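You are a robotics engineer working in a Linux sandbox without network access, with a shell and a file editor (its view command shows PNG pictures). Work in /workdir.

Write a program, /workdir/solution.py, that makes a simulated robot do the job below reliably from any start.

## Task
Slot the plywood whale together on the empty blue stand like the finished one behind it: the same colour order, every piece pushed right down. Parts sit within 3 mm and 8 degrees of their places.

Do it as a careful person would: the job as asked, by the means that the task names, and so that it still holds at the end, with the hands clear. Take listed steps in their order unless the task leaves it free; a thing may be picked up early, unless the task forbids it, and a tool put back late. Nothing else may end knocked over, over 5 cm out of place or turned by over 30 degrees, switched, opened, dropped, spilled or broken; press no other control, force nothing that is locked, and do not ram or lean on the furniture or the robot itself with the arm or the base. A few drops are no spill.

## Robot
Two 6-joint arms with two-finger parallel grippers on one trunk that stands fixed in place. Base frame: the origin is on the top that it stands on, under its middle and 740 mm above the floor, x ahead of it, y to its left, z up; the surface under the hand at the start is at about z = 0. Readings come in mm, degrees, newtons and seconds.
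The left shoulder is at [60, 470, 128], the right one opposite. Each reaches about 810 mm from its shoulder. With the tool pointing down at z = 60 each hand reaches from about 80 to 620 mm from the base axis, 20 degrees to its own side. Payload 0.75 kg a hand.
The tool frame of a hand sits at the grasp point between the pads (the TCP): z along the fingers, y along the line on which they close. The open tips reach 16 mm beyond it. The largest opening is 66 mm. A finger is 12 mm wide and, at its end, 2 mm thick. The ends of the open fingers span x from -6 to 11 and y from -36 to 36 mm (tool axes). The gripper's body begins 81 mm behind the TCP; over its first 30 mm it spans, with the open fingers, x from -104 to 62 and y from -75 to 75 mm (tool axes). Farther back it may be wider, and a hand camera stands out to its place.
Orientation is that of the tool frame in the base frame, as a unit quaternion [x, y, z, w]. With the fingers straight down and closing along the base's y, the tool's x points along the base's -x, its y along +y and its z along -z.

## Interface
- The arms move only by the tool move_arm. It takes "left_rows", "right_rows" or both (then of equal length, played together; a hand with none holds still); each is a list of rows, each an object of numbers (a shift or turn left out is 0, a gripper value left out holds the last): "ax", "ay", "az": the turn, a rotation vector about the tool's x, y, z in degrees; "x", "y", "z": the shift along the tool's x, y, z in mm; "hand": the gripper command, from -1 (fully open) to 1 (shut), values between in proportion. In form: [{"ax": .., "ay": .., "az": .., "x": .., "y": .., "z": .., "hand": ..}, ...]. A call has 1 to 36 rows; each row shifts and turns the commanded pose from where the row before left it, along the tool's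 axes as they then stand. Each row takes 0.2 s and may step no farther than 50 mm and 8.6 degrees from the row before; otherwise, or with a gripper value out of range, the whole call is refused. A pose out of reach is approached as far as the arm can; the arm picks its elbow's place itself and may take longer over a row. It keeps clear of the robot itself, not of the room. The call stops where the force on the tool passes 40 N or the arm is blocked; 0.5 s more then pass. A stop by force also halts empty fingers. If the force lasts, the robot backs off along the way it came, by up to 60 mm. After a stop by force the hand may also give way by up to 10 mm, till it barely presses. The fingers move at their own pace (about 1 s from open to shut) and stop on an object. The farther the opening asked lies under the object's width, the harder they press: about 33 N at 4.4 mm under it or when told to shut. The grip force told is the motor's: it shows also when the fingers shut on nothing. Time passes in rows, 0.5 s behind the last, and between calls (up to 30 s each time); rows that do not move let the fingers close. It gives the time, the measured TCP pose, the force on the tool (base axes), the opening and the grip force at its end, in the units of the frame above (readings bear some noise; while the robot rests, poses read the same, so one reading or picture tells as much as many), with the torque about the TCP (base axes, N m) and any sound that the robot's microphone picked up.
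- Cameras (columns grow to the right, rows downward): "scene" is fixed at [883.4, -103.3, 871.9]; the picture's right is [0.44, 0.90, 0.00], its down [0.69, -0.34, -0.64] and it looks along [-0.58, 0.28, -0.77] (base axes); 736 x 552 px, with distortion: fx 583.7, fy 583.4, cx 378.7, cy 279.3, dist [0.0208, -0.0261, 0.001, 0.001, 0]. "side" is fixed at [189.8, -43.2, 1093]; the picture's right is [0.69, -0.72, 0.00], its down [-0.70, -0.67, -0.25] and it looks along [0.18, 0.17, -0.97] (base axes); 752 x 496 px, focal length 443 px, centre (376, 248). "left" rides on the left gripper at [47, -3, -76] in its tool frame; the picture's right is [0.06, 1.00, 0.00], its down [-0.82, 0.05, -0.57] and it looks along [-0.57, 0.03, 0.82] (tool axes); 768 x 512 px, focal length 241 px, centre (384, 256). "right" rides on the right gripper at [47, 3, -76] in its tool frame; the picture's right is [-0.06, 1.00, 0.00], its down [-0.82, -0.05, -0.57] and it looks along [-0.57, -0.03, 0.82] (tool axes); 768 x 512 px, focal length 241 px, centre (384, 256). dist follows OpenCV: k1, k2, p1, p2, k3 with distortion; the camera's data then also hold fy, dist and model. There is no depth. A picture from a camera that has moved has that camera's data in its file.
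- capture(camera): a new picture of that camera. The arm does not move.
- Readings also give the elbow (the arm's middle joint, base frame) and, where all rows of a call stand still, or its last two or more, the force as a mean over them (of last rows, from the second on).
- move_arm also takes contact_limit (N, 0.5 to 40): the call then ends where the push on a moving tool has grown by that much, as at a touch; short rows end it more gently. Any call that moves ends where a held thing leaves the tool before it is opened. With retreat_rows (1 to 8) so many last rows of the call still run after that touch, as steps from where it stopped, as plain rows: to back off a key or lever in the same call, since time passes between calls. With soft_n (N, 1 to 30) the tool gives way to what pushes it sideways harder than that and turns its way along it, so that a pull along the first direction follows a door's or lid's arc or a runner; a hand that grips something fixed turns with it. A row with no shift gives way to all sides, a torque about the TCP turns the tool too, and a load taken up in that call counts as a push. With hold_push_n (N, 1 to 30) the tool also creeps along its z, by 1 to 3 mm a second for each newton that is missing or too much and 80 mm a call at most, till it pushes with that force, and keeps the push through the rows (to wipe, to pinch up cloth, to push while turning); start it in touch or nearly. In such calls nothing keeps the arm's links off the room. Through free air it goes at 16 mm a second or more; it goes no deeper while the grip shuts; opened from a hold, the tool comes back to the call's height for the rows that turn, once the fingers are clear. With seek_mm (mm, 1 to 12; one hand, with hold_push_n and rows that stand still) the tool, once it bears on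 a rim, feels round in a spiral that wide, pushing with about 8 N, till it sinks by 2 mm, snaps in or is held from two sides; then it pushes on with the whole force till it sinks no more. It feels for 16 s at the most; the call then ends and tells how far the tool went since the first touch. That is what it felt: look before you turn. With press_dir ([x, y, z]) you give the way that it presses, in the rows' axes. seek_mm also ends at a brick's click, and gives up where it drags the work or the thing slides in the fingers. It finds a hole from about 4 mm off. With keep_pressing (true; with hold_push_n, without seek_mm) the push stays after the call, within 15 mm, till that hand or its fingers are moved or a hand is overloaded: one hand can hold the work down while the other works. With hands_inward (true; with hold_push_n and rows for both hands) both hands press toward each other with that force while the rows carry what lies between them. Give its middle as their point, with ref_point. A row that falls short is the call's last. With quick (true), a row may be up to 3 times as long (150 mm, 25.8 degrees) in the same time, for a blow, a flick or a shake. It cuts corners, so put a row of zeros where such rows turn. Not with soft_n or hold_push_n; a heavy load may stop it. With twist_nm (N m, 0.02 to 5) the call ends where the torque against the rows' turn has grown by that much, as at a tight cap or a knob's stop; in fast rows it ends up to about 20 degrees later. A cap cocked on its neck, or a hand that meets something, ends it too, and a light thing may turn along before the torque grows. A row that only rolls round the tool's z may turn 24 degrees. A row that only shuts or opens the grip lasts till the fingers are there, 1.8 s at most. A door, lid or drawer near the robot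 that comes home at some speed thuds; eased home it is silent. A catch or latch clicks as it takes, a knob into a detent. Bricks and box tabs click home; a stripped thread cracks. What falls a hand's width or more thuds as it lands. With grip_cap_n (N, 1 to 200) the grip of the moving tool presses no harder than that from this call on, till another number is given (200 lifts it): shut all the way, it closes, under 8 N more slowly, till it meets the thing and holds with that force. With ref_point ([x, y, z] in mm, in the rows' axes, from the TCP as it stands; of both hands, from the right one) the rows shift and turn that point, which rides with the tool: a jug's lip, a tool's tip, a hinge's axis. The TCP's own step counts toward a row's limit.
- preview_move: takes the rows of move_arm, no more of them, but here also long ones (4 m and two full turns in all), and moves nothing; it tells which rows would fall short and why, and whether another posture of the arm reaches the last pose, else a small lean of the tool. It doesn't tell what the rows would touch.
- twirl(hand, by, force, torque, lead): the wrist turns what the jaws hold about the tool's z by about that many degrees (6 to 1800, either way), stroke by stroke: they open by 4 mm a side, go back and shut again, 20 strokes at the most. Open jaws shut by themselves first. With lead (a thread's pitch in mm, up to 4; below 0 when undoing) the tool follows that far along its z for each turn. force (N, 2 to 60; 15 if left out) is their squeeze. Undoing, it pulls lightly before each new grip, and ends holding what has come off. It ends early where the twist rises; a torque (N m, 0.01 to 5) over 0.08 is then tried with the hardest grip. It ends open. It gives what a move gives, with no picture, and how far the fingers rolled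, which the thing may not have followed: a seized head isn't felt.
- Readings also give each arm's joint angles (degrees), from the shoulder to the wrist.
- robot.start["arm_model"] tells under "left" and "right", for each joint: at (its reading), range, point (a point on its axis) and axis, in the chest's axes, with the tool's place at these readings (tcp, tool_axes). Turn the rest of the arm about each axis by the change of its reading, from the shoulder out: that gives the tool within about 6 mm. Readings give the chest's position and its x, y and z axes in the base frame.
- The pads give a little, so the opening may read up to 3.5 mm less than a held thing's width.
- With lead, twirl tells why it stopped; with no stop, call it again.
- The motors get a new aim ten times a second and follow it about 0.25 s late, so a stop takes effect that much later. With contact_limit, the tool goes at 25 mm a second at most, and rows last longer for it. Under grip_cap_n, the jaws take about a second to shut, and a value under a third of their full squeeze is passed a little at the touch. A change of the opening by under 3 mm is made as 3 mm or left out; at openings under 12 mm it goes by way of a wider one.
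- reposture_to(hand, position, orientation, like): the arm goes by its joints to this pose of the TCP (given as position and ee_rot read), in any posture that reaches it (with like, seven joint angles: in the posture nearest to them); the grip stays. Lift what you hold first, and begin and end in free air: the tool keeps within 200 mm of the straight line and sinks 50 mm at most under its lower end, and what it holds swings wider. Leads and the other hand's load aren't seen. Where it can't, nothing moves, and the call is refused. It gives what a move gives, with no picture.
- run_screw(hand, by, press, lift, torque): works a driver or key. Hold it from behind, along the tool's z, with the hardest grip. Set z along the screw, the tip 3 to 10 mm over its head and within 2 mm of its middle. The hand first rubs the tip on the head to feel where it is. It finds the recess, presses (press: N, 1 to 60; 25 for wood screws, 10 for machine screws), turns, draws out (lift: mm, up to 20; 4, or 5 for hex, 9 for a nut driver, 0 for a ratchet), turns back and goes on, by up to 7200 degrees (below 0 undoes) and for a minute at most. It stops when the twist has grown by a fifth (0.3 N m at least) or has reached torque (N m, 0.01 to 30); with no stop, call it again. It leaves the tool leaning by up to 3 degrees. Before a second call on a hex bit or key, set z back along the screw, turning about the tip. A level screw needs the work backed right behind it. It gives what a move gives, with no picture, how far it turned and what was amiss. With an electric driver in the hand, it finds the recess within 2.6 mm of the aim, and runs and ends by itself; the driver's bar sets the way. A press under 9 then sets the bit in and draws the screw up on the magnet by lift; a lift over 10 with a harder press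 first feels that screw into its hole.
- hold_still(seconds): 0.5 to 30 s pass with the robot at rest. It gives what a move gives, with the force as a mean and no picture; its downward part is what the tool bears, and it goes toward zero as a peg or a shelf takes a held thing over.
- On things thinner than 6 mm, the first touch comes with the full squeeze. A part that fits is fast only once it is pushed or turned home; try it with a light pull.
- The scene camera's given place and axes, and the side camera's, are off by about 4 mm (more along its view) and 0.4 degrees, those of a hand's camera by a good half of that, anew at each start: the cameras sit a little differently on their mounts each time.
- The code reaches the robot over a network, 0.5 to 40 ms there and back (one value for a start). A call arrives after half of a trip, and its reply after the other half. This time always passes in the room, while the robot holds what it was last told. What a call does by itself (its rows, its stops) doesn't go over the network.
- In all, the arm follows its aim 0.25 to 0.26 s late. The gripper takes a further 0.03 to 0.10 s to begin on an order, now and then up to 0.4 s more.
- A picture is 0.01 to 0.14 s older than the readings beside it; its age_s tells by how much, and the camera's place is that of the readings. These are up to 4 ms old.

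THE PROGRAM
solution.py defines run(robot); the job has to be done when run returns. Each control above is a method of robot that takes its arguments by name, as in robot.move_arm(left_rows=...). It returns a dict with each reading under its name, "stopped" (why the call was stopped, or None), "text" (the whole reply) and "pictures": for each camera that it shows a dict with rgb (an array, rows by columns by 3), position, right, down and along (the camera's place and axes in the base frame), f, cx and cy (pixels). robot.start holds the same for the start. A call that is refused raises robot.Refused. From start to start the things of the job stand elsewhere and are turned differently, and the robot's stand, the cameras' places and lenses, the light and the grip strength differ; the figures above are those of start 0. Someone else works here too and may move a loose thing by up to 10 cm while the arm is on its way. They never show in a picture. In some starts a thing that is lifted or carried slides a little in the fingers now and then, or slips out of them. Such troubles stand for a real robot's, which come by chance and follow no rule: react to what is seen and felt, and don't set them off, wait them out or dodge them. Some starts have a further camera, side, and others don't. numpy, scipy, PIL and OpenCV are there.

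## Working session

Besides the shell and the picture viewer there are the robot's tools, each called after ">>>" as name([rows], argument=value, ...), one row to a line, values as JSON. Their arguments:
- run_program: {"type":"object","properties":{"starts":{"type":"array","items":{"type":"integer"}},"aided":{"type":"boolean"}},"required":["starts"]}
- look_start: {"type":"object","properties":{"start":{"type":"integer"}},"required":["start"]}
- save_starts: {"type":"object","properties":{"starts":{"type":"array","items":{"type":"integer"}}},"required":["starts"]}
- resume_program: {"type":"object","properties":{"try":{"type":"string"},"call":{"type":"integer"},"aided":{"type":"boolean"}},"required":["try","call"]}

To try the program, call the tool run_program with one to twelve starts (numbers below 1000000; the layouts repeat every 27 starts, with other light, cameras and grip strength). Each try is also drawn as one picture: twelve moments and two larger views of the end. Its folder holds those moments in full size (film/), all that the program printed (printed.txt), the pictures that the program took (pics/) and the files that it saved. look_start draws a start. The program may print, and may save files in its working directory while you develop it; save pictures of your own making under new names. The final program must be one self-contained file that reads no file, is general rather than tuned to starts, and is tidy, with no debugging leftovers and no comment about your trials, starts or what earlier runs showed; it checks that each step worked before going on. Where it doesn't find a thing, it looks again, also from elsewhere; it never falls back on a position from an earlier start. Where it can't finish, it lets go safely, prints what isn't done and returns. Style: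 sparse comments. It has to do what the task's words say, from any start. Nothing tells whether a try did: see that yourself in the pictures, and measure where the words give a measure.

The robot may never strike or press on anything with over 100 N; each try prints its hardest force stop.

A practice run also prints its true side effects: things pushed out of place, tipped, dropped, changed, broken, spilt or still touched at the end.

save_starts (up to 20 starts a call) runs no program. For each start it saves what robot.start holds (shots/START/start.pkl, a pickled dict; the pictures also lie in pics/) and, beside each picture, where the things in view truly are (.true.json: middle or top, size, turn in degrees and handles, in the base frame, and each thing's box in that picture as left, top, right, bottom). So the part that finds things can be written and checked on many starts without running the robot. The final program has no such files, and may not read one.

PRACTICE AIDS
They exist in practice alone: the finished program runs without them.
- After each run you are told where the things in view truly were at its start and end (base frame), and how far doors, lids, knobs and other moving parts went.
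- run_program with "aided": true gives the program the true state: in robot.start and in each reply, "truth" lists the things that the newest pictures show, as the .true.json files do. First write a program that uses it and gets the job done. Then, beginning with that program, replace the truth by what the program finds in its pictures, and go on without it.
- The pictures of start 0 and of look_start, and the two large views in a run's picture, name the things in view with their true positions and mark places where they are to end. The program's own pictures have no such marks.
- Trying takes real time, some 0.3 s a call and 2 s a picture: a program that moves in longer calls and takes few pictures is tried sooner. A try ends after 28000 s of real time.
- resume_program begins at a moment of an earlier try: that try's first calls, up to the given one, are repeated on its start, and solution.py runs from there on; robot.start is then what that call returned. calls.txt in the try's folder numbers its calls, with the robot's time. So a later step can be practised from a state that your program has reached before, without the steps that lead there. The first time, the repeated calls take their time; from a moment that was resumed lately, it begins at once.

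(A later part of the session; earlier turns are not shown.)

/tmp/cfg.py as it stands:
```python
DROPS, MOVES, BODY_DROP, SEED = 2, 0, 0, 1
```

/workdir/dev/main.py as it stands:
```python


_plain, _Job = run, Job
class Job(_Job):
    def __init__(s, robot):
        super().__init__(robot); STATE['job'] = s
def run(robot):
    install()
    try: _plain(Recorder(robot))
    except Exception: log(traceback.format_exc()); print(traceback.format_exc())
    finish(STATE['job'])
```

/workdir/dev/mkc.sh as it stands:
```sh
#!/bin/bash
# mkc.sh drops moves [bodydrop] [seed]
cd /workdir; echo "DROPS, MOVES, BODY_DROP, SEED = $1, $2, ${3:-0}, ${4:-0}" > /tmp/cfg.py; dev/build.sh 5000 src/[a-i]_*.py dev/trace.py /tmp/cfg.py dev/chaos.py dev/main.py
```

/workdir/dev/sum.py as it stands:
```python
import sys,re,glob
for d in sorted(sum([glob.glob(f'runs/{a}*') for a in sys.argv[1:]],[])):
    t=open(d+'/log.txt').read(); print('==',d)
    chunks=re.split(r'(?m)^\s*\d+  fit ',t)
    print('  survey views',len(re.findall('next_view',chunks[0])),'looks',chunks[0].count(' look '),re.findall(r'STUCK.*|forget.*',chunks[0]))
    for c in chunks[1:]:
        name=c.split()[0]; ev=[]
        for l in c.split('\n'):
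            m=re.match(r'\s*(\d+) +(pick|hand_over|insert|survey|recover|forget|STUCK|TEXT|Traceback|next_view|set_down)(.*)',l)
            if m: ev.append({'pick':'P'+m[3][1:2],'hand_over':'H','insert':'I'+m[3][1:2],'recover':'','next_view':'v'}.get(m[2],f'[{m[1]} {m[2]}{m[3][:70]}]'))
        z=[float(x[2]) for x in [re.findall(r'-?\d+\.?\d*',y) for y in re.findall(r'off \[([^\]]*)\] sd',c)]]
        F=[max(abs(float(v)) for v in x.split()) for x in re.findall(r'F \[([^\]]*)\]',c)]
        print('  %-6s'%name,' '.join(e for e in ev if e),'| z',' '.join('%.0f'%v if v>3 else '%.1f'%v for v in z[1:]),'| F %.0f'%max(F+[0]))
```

>>> run_program(starts=[1001,2002,3003,4004,5005,6006,7007,8008,9009,10010,11011,12012])

```text
start 1001: the program ran to its end; ended at 928 s after 421 calls; force stops 0; side effects: none; picture: runs/021_start1001/film.png
truly, at the start (base frame, mm): blue whale stand middle [153.0, 9.0, 12.0], turned -92.0 degrees; whale body middle [300.0, -23.0, 78.0], turned -80.0 degrees; red whale rib middle [165.0, 247.0, 61.0], turned -59.0 degrees; orange whale rib middle [206.0, -283.0, 60.0], turned -76.0 degrees; yellow whale rib middle [226.0, -365.0, 58.0], turned -76.0 degrees; green whale rib middle [121.0, 319.0, 54.0], turned -59.0 degrees; blue whale rib middle [196.0, -242.0, 48.0], turned -76.0 degrees; purple whale rib middle [186.0, 211.0, 43.0], turned -59.0 degrees; whale tail middle [143.0, 283.0, 43.0], turned -59.0 degrees; whale spout middle [216.0, -324.0, 43.0], turned -76.0 degrees; grooved rail middle [297.0, -7.0, 11.0], turned -80.0 degrees; grooved block middle [211.0, -304.0, 11.0], turned -76.0 degrees; finished whale model middle [391.0, 308.0, 92.0], turned -48.0 degrees; grooved block middle [154.0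, 265.0, 11.0], turned -59.0 degrees
truly, at the end (base frame, mm): blue whale stand middle [153.0, 9.0, 12.0], turned -92.0 degrees; whale body middle [152.0, 0.0, 78.0], turned -92.0 degrees; red whale rib middle [155.0, 75.0, 95.0], turned -92.0 degrees; orange whale rib middle [154.0, 47.0, 94.0], turned 88.0 degrees; yellow whale rib middle [153.0, 19.0, 92.0], turned -93.0 degrees; green whale rib middle [152.0, -9.0, 88.0], turned -92.0 degrees; blue whale rib middle [151.0, -37.0, 82.0], turned 88.0 degrees; purple whale rib middle [150.0, -65.0, 77.0], turned 88.0 degrees; whale tail middle [147.0, -120.0, 147.0], turned 87.0 degrees; whale spout middle [157.0, 105.0, 137.0], turned -91.0 degrees; finished whale model middle [391.0, 308.0, 92.0], turned -48.0 degrees; grooved block middle [210.0, -303.0, 11.0], turned -76.0 degrees; grooved block middle [153.0, 267.0, 11.0], turned -59.0 degrees
The whale is finished.
real 1211 cpu 109 calls 421

start 2002: the program ran to its end; ended at 909 s after 418 calls; force stops 0; side effects: none; picture: runs/021_start2002/film.png
truly, at the start (base frame, mm): blue whale stand middle [197.0, -16.0, 12.0], turned 91.0 degrees; whale body middle [96.0, 20.0, 78.0], turned 91.0 degrees; red whale rib middle [115.0, -235.0, 61.0], turned 78.0 degrees; orange whale rib middle [192.0, 233.0, 60.0], turned 84.0 degrees; yellow whale rib middle [201.0, 317.0, 58.0], turned 84.0 degrees; green whale rib middle [97.0, -317.0, 54.0], turned 78.0 degrees; blue whale rib middle [188.0, 192.0, 48.0], turned 84.0 degrees; purple whale rib middle [124.0, -194.0, 43.0], turned 78.0 degrees; whale tail middle [106.0, -276.0, 43.0], turned 78.0 degrees; whale spout middle [197.0, 275.0, 43.0], turned 84.0 degrees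; grooved block middle [195.0, 254.0, 11.0], turned 84.0 degrees; grooved block middle [111.0, -256.0, 11.0], turned 78.0 degrees; grooved rail middle [97.0, 4.0, 11.0], turned 91.0 degrees
truly, at the end (base frame, mm): blue whale stand middle [197.0, -17.0, 12.0], turned 91.0 degrees; whale body middle [197.0, -7.0, 78.0], turned 91.0 degrees; red whale rib middle [199.0, -83.0, 95.0], turned 91.0 degrees; orange whale rib middle [198.0, -55.0, 94.0], turned 91.0 degrees; yellow whale rib middle [197.0, -27.0, 92.0], turned 91.0 degrees; green whale rib middle [196.0, 1.0, 88.0], turned -89.0 degrees; blue whale rib middle [196.0, 29.0, 82.0], turned -89.0 degrees; purple whale rib middle [195.0, 57.0, 77.0], turned 91.0 degrees; whale tail middle [194.0, 113.0, 147.0], turned -89.0 degrees; whale spout middle [199.0, -113.0, 137.0], turned -89.0 degrees; grooved block middle [195.0, 255.0, 11.0], turned 84.0 degrees; grooved block middle [111.0, -256.0, 11.0], turned 78.0 degrees
The whale is finished.
real 1171 cpu 99 calls 418

start 3003: the program ran to its end; ended at 895 s after 403 calls; force stops 0; side effects: none; picture: runs/021_start3003/film.png
truly, at the start (base frame, mm): blue whale stand middle [219.0, 80.0, 12.0], turned -94.0 degrees; whale body middle [93.0, 173.0, 78.0], turned 92.0 degrees; red whale rib middle [106.0, -151.0, 61.0], turned 71.0 degrees; orange whale rib middle [228.0, 387.0, 60.0], turned 54.0 degrees; yellow whale rib middle [277.0, 456.0, 58.0], turned 54.0 degrees; green whale rib middle [78.0, -230.0, 54.0], turned 71.0 degrees; blue whale rib middle [203.0, 353.0, 48.0], turned 54.0 degrees; purple whale rib middle [120.0, -111.0, 43.0], turned 71.0 degrees; whale tail middle [92.0, -191.0, 43.0],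 turned 71.0 degrees; whale spout middle [252.0, 421.0, 43.0], turned 54.0 degrees; grooved block middle [240.0, 404.0, 11.0], turned 54.0 degrees; grooved rail middle [94.0, 157.0, 11.0], turned 92.0 degrees
truly, at the end (base frame, mm): blue whale stand middle [219.0, 80.0, 12.0], turned -94.0 degrees; whale body middle [218.0, 71.0, 78.0], turned -94.0 degrees; red whale rib middle [223.0, 146.0, 95.0], turned 87.0 degrees; orange whale rib middle [222.0, 118.0, 94.0], turned 86.0 degrees; yellow whale rib middle [220.0, 90.0, 92.0], turned 86.0 degrees; green whale rib middle [218.0, 63.0, 88.0], turned -93.0 degrees; blue whale rib middle [216.0, 35.0, 82.0], turned 86.0 degrees; purple whale rib middle [214.0, 7.0, 77.0], turned 86.0 degrees; whale tail middle [211.0, -49.0, 147.0], turned -94.0 degrees; whale spout middle [225.0, 176.0, 137.0], turned 86.0 degrees; grooved block middle [240.0, 404.0, 11.0], turned 54.0 degrees; grooved block middle [99.0, -172.0, 11.0], turned 70.0 degrees; grooved rail middle [94.0, 157.0, 11.0], turned 92.0 degrees
The whale is finished.
real 1203 cpu 148 calls 403

start 4004: the program ran to its end; ended at 888 s after 416 calls; force stops 0; side effects: none; picture: runs/021_start4004/film.png
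truly, at the start (base frame, mm): blue whale stand middle [220.0, 101.0, 12.0], turned 85.0 degrees; whale body middle [97.0, 141.0, 78.0], turned 96.0 degrees; red whale rib middle [173.0, -239.0, 61.0], turned 68.0 degrees; orange whale rib middle [263.0, 329.0, 60.0], turned 90.0 degrees; yellow whale rib middle [264.0, 413.0, 58.0], turned 90.0 degrees; green whale rib middle [142.0, -317.0, 54.0], turned 68.0 degrees; blue whale rib middle [263.0, 287.0, 48.0], turned 90.0 degrees; purple whale rib middle [188.0, -200.0, 43.0], turned 68.0 degrees; whale tail middle [157.0, -278.0, 43.0], turned 68.0 degrees; whale spout middle [263.0, 371.0, 43.0], turned 90.0 degrees; grooved block middle [263.0, 350.0, 11.0], turned 90.0 degrees; grooved block middle [165.0, -259.0, 11.0], turned 68.0 degrees; grooved rail middle [99.0, 126.0, 11.0], turned 96.0 degrees
truly, at the end (base frame, mm): blue whale stand middle [220.0, 100.0, 12.0], turned 85.0 degrees; whale body middle [221.0, 110.0, 78.0], turned 85.0 degrees; red whale rib middle [214.0, 35.0, 95.0], turned 85.0 degrees; orange whale rib middle [217.0, 63.0, 94.0], turned 85.0 degrees; yellow whale rib middle [219.0, 90.0, 92.0], turned 85.0 degrees; green whale rib middle [222.0, 118.0, 88.0], turned 85.0 degrees; blue whale rib middle [224.0, 146.0, 82.0], turned -95.0 degrees; purple whale rib middle [226.0, 174.0, 77.0], turned 85.0 degrees; whale tail middle [231.0, 230.0, 147.0], turned 85.0 degrees; whale spout middle [212.0, 5.0, 137.0], turned 85.0 degrees; grooved block middle [263.0, 350.0, 11.0], turned 90.0 degrees; grooved block middle [165.0, -259.0, 11.0], turned 68.0 degrees
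The whale is finished.
real 1131 cpu 98 calls 416

start 5005: the program ran to its end; ended at 815 s after 391 calls; force stops 0; side effects: none; picture: runs/021_start5005/film.png
truly, at the start (base frame, mm): blue whale stand middle [128.0, 20.0, 12.0], turned 83.0 degrees; whale body middle [298.0, -25.0, 78.0], turned -89.0 degrees; red whale rib middle [54.0, 240.0, 61.0], turned -87.0 degrees; orange whale rib middle [119.0, -233.0, 60.0], turned -57.0 degrees; yellow whale rib middle [165.0, -303.0, 58.0], turned -57.0 degrees; green whale rib middle [50.0, 324.0, 54.0], turned -87.0 degrees; blue whale rib middle [96.0, -198.0, 48.0], turned -57.0 degrees; purple whale rib middle [56.0, 198.0, 43.0], turned -87.0 degrees; whale tail middle [52.0, 282.0, 43.0], turned -87.0 degrees; whale spout middle [142.0, -268.0, 43.0], turned -57.0 degrees; finished whale model middle [365.0, 300.0, 92.0], turned -66.0 degrees; grooved rail middle [298.0, -9.0, 11.0], turned -89.0 degrees; grooved block middle [130.0, -250.0, 11.0], turned -57.0 degrees; grooved block middle [53.0, 261.0, 11.0], turned -87.0 degrees
truly, at the end (base frame, mm): blue whale stand middle [128.0, 20.0, 12.0], turned 83.0 degrees; whale body middle [129.0, 29.0, 78.0], turned 83.0 degrees; red whale rib middle [120.0, -46.0, 95.0], turned -97.0 degrees; orange whale rib middle [124.0, -18.0, 94.0], turned 82.0 degrees; yellow whale rib middle [127.0, 10.0, 92.0], turned -97.0 degrees; green whale rib middle [130.0, 37.0, 88.0], turned -97.0 degrees; blue whale rib middle [133.0, 65.0, 82.0], turned 83.0 degrees; purple whale rib middle [137.0, 93.0, 77.0], turned -97.0 degrees; whale tail middle [143.0, 148.0, 147.0], turned -97.0 degrees; whale spout middle [117.0, -76.0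, 137.0], turned -97.0 degrees; finished whale model middle [365.0, 300.0, 92.0], turned -66.0 degrees; grooved block middle [130.0, -250.0, 11.0], turned -57.0 degrees; grooved block middle [53.0, 261.0, 11.0], turned -87.0 degrees
The whale is finished.
real 1063 cpu 99 calls 391

start 6006: the program ran to its end; ended at 930 s after 429 calls; force stops 0; side effects: none; picture: runs/021_start6006/film.png
truly, at the start (base frame, mm): blue whale stand middle [335.0, 57.0, 12.0], turned 71.0 degrees; whale body middle [175.0, 94.0, 78.0], turned 71.0 degrees; red whale rib middle [157.0, -158.0, 61.0], turned 89.0 degrees; orange whale rib middle [230.0, 388.0, 60.0], turned 86.0 degrees; yellow whale rib middle [237.0, 472.0, 58.0], turned 86.0 degrees; green whale rib middle [155.0, -242.0, 54.0], turned 89.0 degrees; blue whale rib middle [227.0, 346.0, 48.0], turned 86.0 degrees; purple whale rib middle [158.0, -116.0, 43.0], turned 89.0 degrees; whale tail middle [156.0, -200.0, 43.0], turned 89.0 degrees; whale spout middle [234.0, 430.0, 43.0], turned 86.0 degrees; grooved rail middle [170.0, 80.0, 11.0], turned 71.0 degrees; grooved block middle [157.0, -179.0, 11.0], turned 89.0 degrees; grooved block middle [232.0, 409.0, 11.0], turned 86.0 degrees; finished whale model middle [-44.0, -224.0, 92.0], turned 114.0 degrees
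truly, at the end (base frame, mm): blue whale stand middle [336.0, 56.0, 12.0], turned 70.0 degrees; whale body middle [339.0, 65.0, 78.0], turned 70.0 degrees; red whale rib middle [313.0, -6.0, 95.0], turned 71.0 degrees; orange whale rib middle [323.0, 20.0, 94.0], turned 70.0 degrees; yellow whale rib middle [332.0, 47.0, 92.0], turned -109.0 degrees; green whale rib middle [341.0, 73.0, 88.0], turned 71.0 degrees; blue whale rib middle [351.0, 100.0, 82.0], turned 70.0 degrees; purple whale rib middle [360.0, 126.0, 77.0], turned -109.0 degrees; whale tail middle [379.0, 179.0, 147.0], turned 71.0 degrees; whale spout middle [303.0, -34.0, 137.0], turned 71.0 degrees; grooved block middle [232.0, 409.0, 11.0], turned 86.0 degrees; grooved block middle [157.0, -179.0, 11.0], turned 88.0 degrees
The whale is finished.
real 1212 cpu 114 calls 429

start 7007: the program ran to its end; ended at 889 s after 395 calls; force stops 0; side effects: none; picture: runs/021_start7007/film.png
truly, at the start (base frame, mm): blue whale stand middle [262.0, 76.0, 12.0], turned -85.0 degrees; whale body middle [104.0, 138.0, 78.0], turned 104.0 degrees; red whale rib middle [169.0, -234.0, 61.0], turned 95.0 degrees; orange whale rib middle [209.0, 350.0, 60.0], turned 79.0 degrees; yellow whale rib middle [225.0, 432.0, 58.0], turned 79.0 degrees; green whale rib middle [177.0, -318.0, 54.0], turned 95.0 degrees; blue whale rib middle [201.0, 309.0, 48.0], turned 79.0 degrees; purple whale rib middle [165.0, -192.0, 43.0], turned 95.0 degrees; whale tail middle [173.0, -276.0, 43.0], turned 95.0 degrees; whale spout middle [217.0, 391.0, 43.0], turned 79.0 degrees; grooved block middle [213.0, 370.0, 11.0], turned 79.0 degrees; grooved rail middle [108.0, 123.0, 11.0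], turned 104.0 degrees; grooved block middle [171.0, -255.0, 11.0], turned 95.0 degrees
truly, at the end (base frame, mm): blue whale stand middle [263.0, 76.0, 12.0], turned -85.0 degrees; whale body middle [263.0, 66.0, 78.0], turned -85.0 degrees; red whale rib middle [257.0, 141.0, 95.0], turned -84.0 degrees; orange whale rib middle [260.0, 113.0, 94.0], turned 95.0 degrees; yellow whale rib middle [262.0, 85.0, 92.0], turned -85.0 degrees; green whale rib middle [264.0, 58.0, 88.0], turned 95.0 degrees; blue whale rib middle [266.0, 30.0, 82.0], turned 94.0 degrees; purple whale rib middle [268.0, 2.0, 77.0], turned -85.0 degrees; whale tail middle [273.0, -54.0, 147.0], turned -85.0 degrees; whale spout middle [255.0, 171.0, 137.0], turned 95.0 degrees; grooved block middle [213.0, 370.0, 11.0], turned 79.0 degrees; grooved block middle [171.0, -256.0, 11.0], turned 96.0 degrees
The whale is finished.
real 1175 cpu 129 calls 395

start 8008: the program ran to its end; ended at 827 s after 392 calls; force stops 0; side effects: none; picture: runs/021_start8008/film.png
truly, at the start (base frame, mm): blue whale stand middle [240.0, 6.0, 12.0], turned -112.0 degrees; whale body middle [95.0, 132.0, 78.0], turned 95.0 degrees; red whale rib middle [113.0, -222.0, 61.0], turned 72.0 degrees; orange whale rib middle [294.0, 307.0, 60.0], turned 77.0 degrees; yellow whale rib middle [312.0, 389.0, 58.0], turned 77.0 degrees; green whale rib middle [87.0, -302.0, 54.0], turned 72.0 degrees; blue whale rib middle [285.0, 266.0, 48.0], turned 77.0 degrees; purple whale rib middle [126.0, -182.0, 43.0], turned 72.0 degrees; whale tail middle [100.0, -262.0, 43.0], turned 72.0 degrees; whale spout middle [303.0, 348.0, 43.0], turned 77.0 degrees; grooved block middle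 [299.0, 327.0, 11.0], turned 77.0 degrees; grooved block middle [106.0, -242.0, 11.0], turned 72.0 degrees; grooved rail middle [97.0, 116.0, 11.0], turned 95.0 degrees
truly, at the end (base frame, mm): blue whale stand middle [240.0, 5.0, 12.0], turned -112.0 degrees; whale body middle [236.0, -3.0, 78.0], turned -113.0 degrees; red whale rib middle [265.0, 67.0, 95.0], turned 68.0 degrees; orange whale rib middle [254.0, 41.0, 94.0], turned 69.0 degrees; yellow whale rib middle [244.0, 15.0, 92.0], turned 67.0 degrees; green whale rib middle [233.0, -11.0, 88.0], turned -113.0 degrees; blue whale rib middle [222.0, -37.0, 82.0], turned 67.0 degrees; purple whale rib middle [211.0, -62.0, 77.0], turned -113.0 degrees; whale tail middle [190.0, -114.0, 147.0], turned 67.0 degrees; whale spout middle [277.0, 94.0, 137.0], turned 67.0 degrees; grooved block middle [299.0, 327.0, 11.0], turned 77.0 degrees; grooved block middle [106.0, -242.0, 11.0], turned 72.0 degrees
The whale is finished.
real 1051 cpu 92 calls 392

start 9009: the program ran to its end; ended at 871 s after 410 calls; force stops 0; side effects: none; picture: runs/021_start9009/film.png
truly, at the start (base frame, mm): blue whale stand middle [285.0, -110.0, 12.0], turned 65.0 degrees; whale body middle [150.0, -97.0, 78.0], turned 91.0 degrees; red whale rib middle [245.0, -403.0, 61.0], turned 119.0 degrees; orange whale rib middle [216.0, 147.0, 60.0], turned 77.0 degrees; yellow whale rib middle [235.0, 228.0, 58.0], turned 77.0 degrees; green whale rib middle [286.0, -477.0, 54.0], turned 119.0 degrees; blue whale rib middle [206.0, 106.0, 48.0], turned 77.0 degrees; purple whale rib middle [225.0, -367.0, 43.0], turned 119.0 degrees; whale tail middle [265.0, -440.0, 43.0], turned 119.0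 degrees; whale spout middle [225.0, 188.0, 43.0], turned 77.0 degrees; grooved block middle [255.0, -422.0, 11.0], turned 119.0 degrees; grooved block middle [221.0, 167.0, 11.0], turned 77.0 degrees
truly, at the end (base frame, mm): blue whale stand middle [285.0, -110.0, 12.0], turned 65.0 degrees; whale body middle [289.0, -101.0, 78.0], turned 65.0 degrees; red whale rib middle [257.0, -169.0, 95.0], turned 65.0 degrees; orange whale rib middle [269.0, -144.0, 94.0], turned 65.0 degrees; yellow whale rib middle [281.0, -119.0, 92.0], turned 65.0 degrees; green whale rib middle [292.0, -93.0, 88.0], turned 65.0 degrees; blue whale rib middle [305.0, -68.0, 82.0], turned 65.0 degrees; purple whale rib middle [316.0, -43.0, 77.0], turned 65.0 degrees; whale tail middle [340.0, 8.0, 147.0], turned 64.0 degrees; whale spout middle [244.0, -196.0, 137.0], turned 65.0 degrees; grooved block middle [255.0, -422.0, 11.0], turned 119.0 degrees; grooved block middle [221.0, 168.0, 11.0], turned 77.0 degrees; finished whale model middle [-32.0, -237.0, 92.0], turned 125.0 degrees
The whale is finished.
real 1159 cpu 109 calls 410

start 10010: the program ran to its end; ended at 947 s after 433 calls; force stops 0; side effects: none; picture: runs/021_start10010/film.png
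truly, at the start (base frame, mm): blue whale stand middle [291.0, -128.0, 12.0], turned 105.0 degrees; whale body middle [133.0, -170.0, 78.0], turned 91.0 degrees; red whale rib middle [367.0, -367.0, 61.0], turned 125.0 degrees; orange whale rib middle [297.0, 183.0, 60.0], turned 115.0 degrees; yellow whale rib middle [262.0, 259.0, 58.0], turned 115.0 degrees; green whale rib middle [415.0, -436.0, 54.0], turned 125.0 degrees; blue whale rib middle [315.0, 144.0, 48.0], turned 115.0 degrees; purple whale rib middle [343.0, -333.0, 43.0], turned 125.0 degrees; whale tail middle [391.0, -401.0, 43.0], turned 125.0 degrees; whale spout middle [280.0, 221.0, 43.0], turned 115.0 degrees; grooved block middle [379.0, -384.0, 11.0], turned 125.0 degrees; grooved block middle [288.0, 202.0, 11.0], turned 115.0 degrees; grooved rail middle [133.0, -185.0, 11.0], turned 91.0 degrees
truly, at the end (base frame, mm): blue whale stand middle [292.0, -127.0, 12.0], turned 105.0 degrees; whale body middle [289.0, -118.0, 78.0], turned 105.0 degrees; red whale rib middle [309.0, -191.0, 95.0], turned 106.0 degrees; orange whale rib middle [302.0, -164.0, 94.0], turned 107.0 degrees; yellow whale rib middle [294.0, -137.0, 92.0], turned 106.0 degrees; green whale rib middle [286.0, -110.0, 88.0], turned 106.0 degrees; blue whale rib middle [279.0, -83.0, 82.0], turned 106.0 degrees; purple whale rib middle [272.0, -56.0, 77.0], turned 106.0 degrees; whale tail middle [257.0, -2.0, 147.0], turned 105.0 degrees; whale spout middle [317.0, -220.0, 137.0], turned -75.0 degrees; grooved block middle [379.0, -384.0, 11.0], turned 125.0 degrees; grooved block middle [288.0, 202.0, 11.0], turned 114.0 degrees; grooved rail middle [133.0, -185.0, 11.0], turned 91.0 degrees
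The whale is finished.
real 1212 cpu 115 calls 433

start 11011: the program ran to its end; ended at 910 s after 422 calls; force stops 0; side effects: none; picture: runs/021_start11011/film.png
truly, at the start (base frame, mm): blue whale stand middle [316.0, 47.0, 12.0], turned 80.0 degrees; whale body middle [149.0, 104.0, 78.0], turned 120.0 degrees; red whale rib middle [218.0, -259.0, 61.0], turned 93.0 degrees; orange whale rib middle [335.0, 254.0, 60.0], turned 82.0 degrees; yellow whale rib middle [347.0, 337.0, 58.0], turned 82.0 degrees; green whale rib middle [223.0, -343.0, 54.0], turned 93.0 degrees; blue whale rib middle [329.0, 212.0, 48.0], turned 82.0 degrees; purple whale rib middle [215.0, -217.0, 43.0], turned 93.0 degrees; whale tail middle [220.0, -301.0, 43.0], turned 93.0 degrees; whale spout middle [341.0, 295.0, 43.0], turned 82.0 degrees; grooved block middle [338.0, 275.0, 11.0], turned 82.0 degrees; grooved block middle [219.0, -280.0, 11.0], turned 93.0 degrees; grooved rail middle [157.0, 91.0, 11.0], turned 120.0 degrees; finished whale model middle [-79.0, -211.0, 92.0], turned 109.0 degrees
truly, at the end (base frame, mm): blue whale stand middle [316.0, 47.0, 12.0], turned 80.0 degrees; whale body middle [317.0, 56.0, 78.0], turned 80.0 degrees; red whale rib middle [304.0, -17.0, 95.0], turned -101.0 degrees; orange whale rib middle [309.0, 10.0, 94.0], turned 80.0 degrees; yellow whale rib middle [314.0, 37.0, 92.0], turned 78.0 degrees; green whale rib middle [319.0, 65.0, 88.0], turned -101.0 degrees; blue whale rib middle [324.0, 92.0, 82.0], turned 79.0 degrees; purple whale rib middle [329.0, 120.0, 77.0], turned -101.0 degrees; whale tail middle [339.0, 175.0, 147.0], turned 80.0 degrees; whale spout middle [298.0, -47.0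, 137.0], turned 79.0 degrees; grooved block middle [338.0, 275.0, 11.0], turned 82.0 degrees; grooved block middle [219.0, -279.0, 11.0], turned 93.0 degrees
The whale is finished.
real 1135 cpu 90 calls 422

start 12012: the program ran to its end; ended at 868 s after 427 calls; force stops 0; side effects: none; picture: runs/021_start12012/film.png
truly, at the start (base frame, mm): blue whale stand middle [305.0, 63.0, 12.0], turned 96.0 degrees; whale body middle [147.0, 174.0, 78.0], turned 67.0 degrees; red whale rib middle [238.0, -183.0, 61.0], turned 64.0 degrees; orange whale rib middle [323.0, 296.0, 60.0], turned 83.0 degrees; yellow whale rib middle [333.0, 379.0, 58.0], turned 83.0 degrees; green whale rib middle [202.0, -259.0, 54.0], turned 64.0 degrees; blue whale rib middle [319.0, 254.0, 48.0], turned 83.0 degrees; purple whale rib middle [256.0, -145.0, 43.0], turned 64.0 degrees; whale tail middle [220.0, -221.0, 43.0], turned 64.0 degrees; whale spout middle [328.0, 338.0, 43.0], turned 83.0 degrees; grooved block middle [326.0, 317.0, 11.0], turned 83.0 degrees; grooved block middle [229.0, -202.0, 11.0], turned 64.0 degrees; grooved rail middle [141.0, 159.0, 11.0], turned 67.0 degrees; finished whale model middle [-12.0, -217.0, 92.0], turned 96.0 degrees
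truly, at the end (base frame, mm): blue whale stand middle [307.0, 62.0, 12.0], turned 96.0 degrees; whale body middle [305.0, 71.0, 78.0], turned 96.0 degrees; red whale rib middle [313.0, -4.0, 95.0], turned -84.0 degrees; orange whale rib middle [310.0, 24.0, 94.0], turned 96.0 degrees; yellow whale rib middle [307.0, 52.0, 92.0], turned 96.0 degrees; green whale rib middle [304.0, 80.0, 88.0], turned -84.0 degrees; blue whale rib middle [302.0, 107.0, 82.0], turned 97.0 degrees; purple whale rib middle [299.0, 135.0, 77.0], turned 96.0 degrees; whale tail middle [293.0, 191.0, 147.0], turned 96.0 degrees; whale spout middle [317.0, -33.0, 137.0], turned 96.0 degrees; grooved block middle [326.0, 317.0, 11.0], turned 83.0 degrees; grooved block middle [228.0, -203.0, 11.0], turned 64.0 degrees; grooved rail middle [141.0, 159.0, 11.0], turned 67.0 degrees; finished whale model middle [-12.0, -217.0, 92.0], turned 96.0 degrees
The whale is finished.
real 1114 cpu 91 calls 427
```

```bash
cd /workdir; cp solution.py dev/sol_021.py; python3 dev/sum.py 021 > /tmp/s21.txt; grep -E "==|STUCK|forget|Trace|F (1[5-9]|[2-9][0-9])" /tmp/s21.txt | cut -c1-220; echo; awk -F'z ' '{n=split($2,a," "); if (n>10) print}' /tmp/s21.txt | cut -c1-160; echo slides; for d in runs/021_*; do echo $d $(grep -oE "hand \[[^]]*\]" $d/log.txt | sed 's/hand \[//; s/\]//' | awk '{m=sqrt($1*$1+$3*$3); r=($5<0?-$5:$5); if(m>M)M=m; if(r>R)R=r} END{print M,R}'); done
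```

```text
== runs/021_start1001
== runs/021_start10010
== runs/021_start11011
== runs/021_start12012
== runs/021_start2002
== runs/021_start3003
== runs/021_start4004
== runs/021_start5005
== runs/021_start6006
== runs/021_start7007
== runs/021_start8008
== runs/021_start9009
  spout  Pl Il | z 35 30 25 10 8 -1.1 -0.7 | F 19

  yellow Pl H Ir | z 99 88 54 38 52 36 -0.9 -0.7 | F 5
  purple Pl Il | z 69 59 41 26 39 26 40 35 39 25 39 24 39 19 -0.0 0.1 | F 7
  orange Pl Il | z 104 92 55 51 56 38 -1.3 -1.1 | F 8
  yellow Pr Ir | z 99 87 52 48 56 36 -3.8 -1.1 | F 10
  blue   Pl Il | z 82 72 47 31 44 24 0.0 0.4 | F 8
slides
runs/021_start1001 4.62385 7.7
runs/021_start10010 4.14005 2.1
runs/021_start11011 5.24786 5.2
runs/021_start12012 6.44127 7.8
runs/021_start2002 2.01246 1.1
runs/021_start3003 3.86005 2.1
runs/021_start4004 7.33894 2.2
runs/021_start5005 3.48281 1.7
runs/021_start6006 6.3561 3.1
runs/021_start7007 6.18466 4.7
runs/021_start8008 4.04969 3.2
runs/021_start9009 3.49285 2.3
```

```bash
cd /workdir; dev/mkc.sh 2 0 0 2; timeout 250 python3 dev/mock.py 4 --blind | tail -3
```

```text
2064 solution.py
1566:    """Builds the whale: one hand holds a part while the other's camera watches it go in."""
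The whale is finished.
real 37 cpu 44 calls 273
calls 273 rows 3268 pics 139 time 37.11095404624939
```

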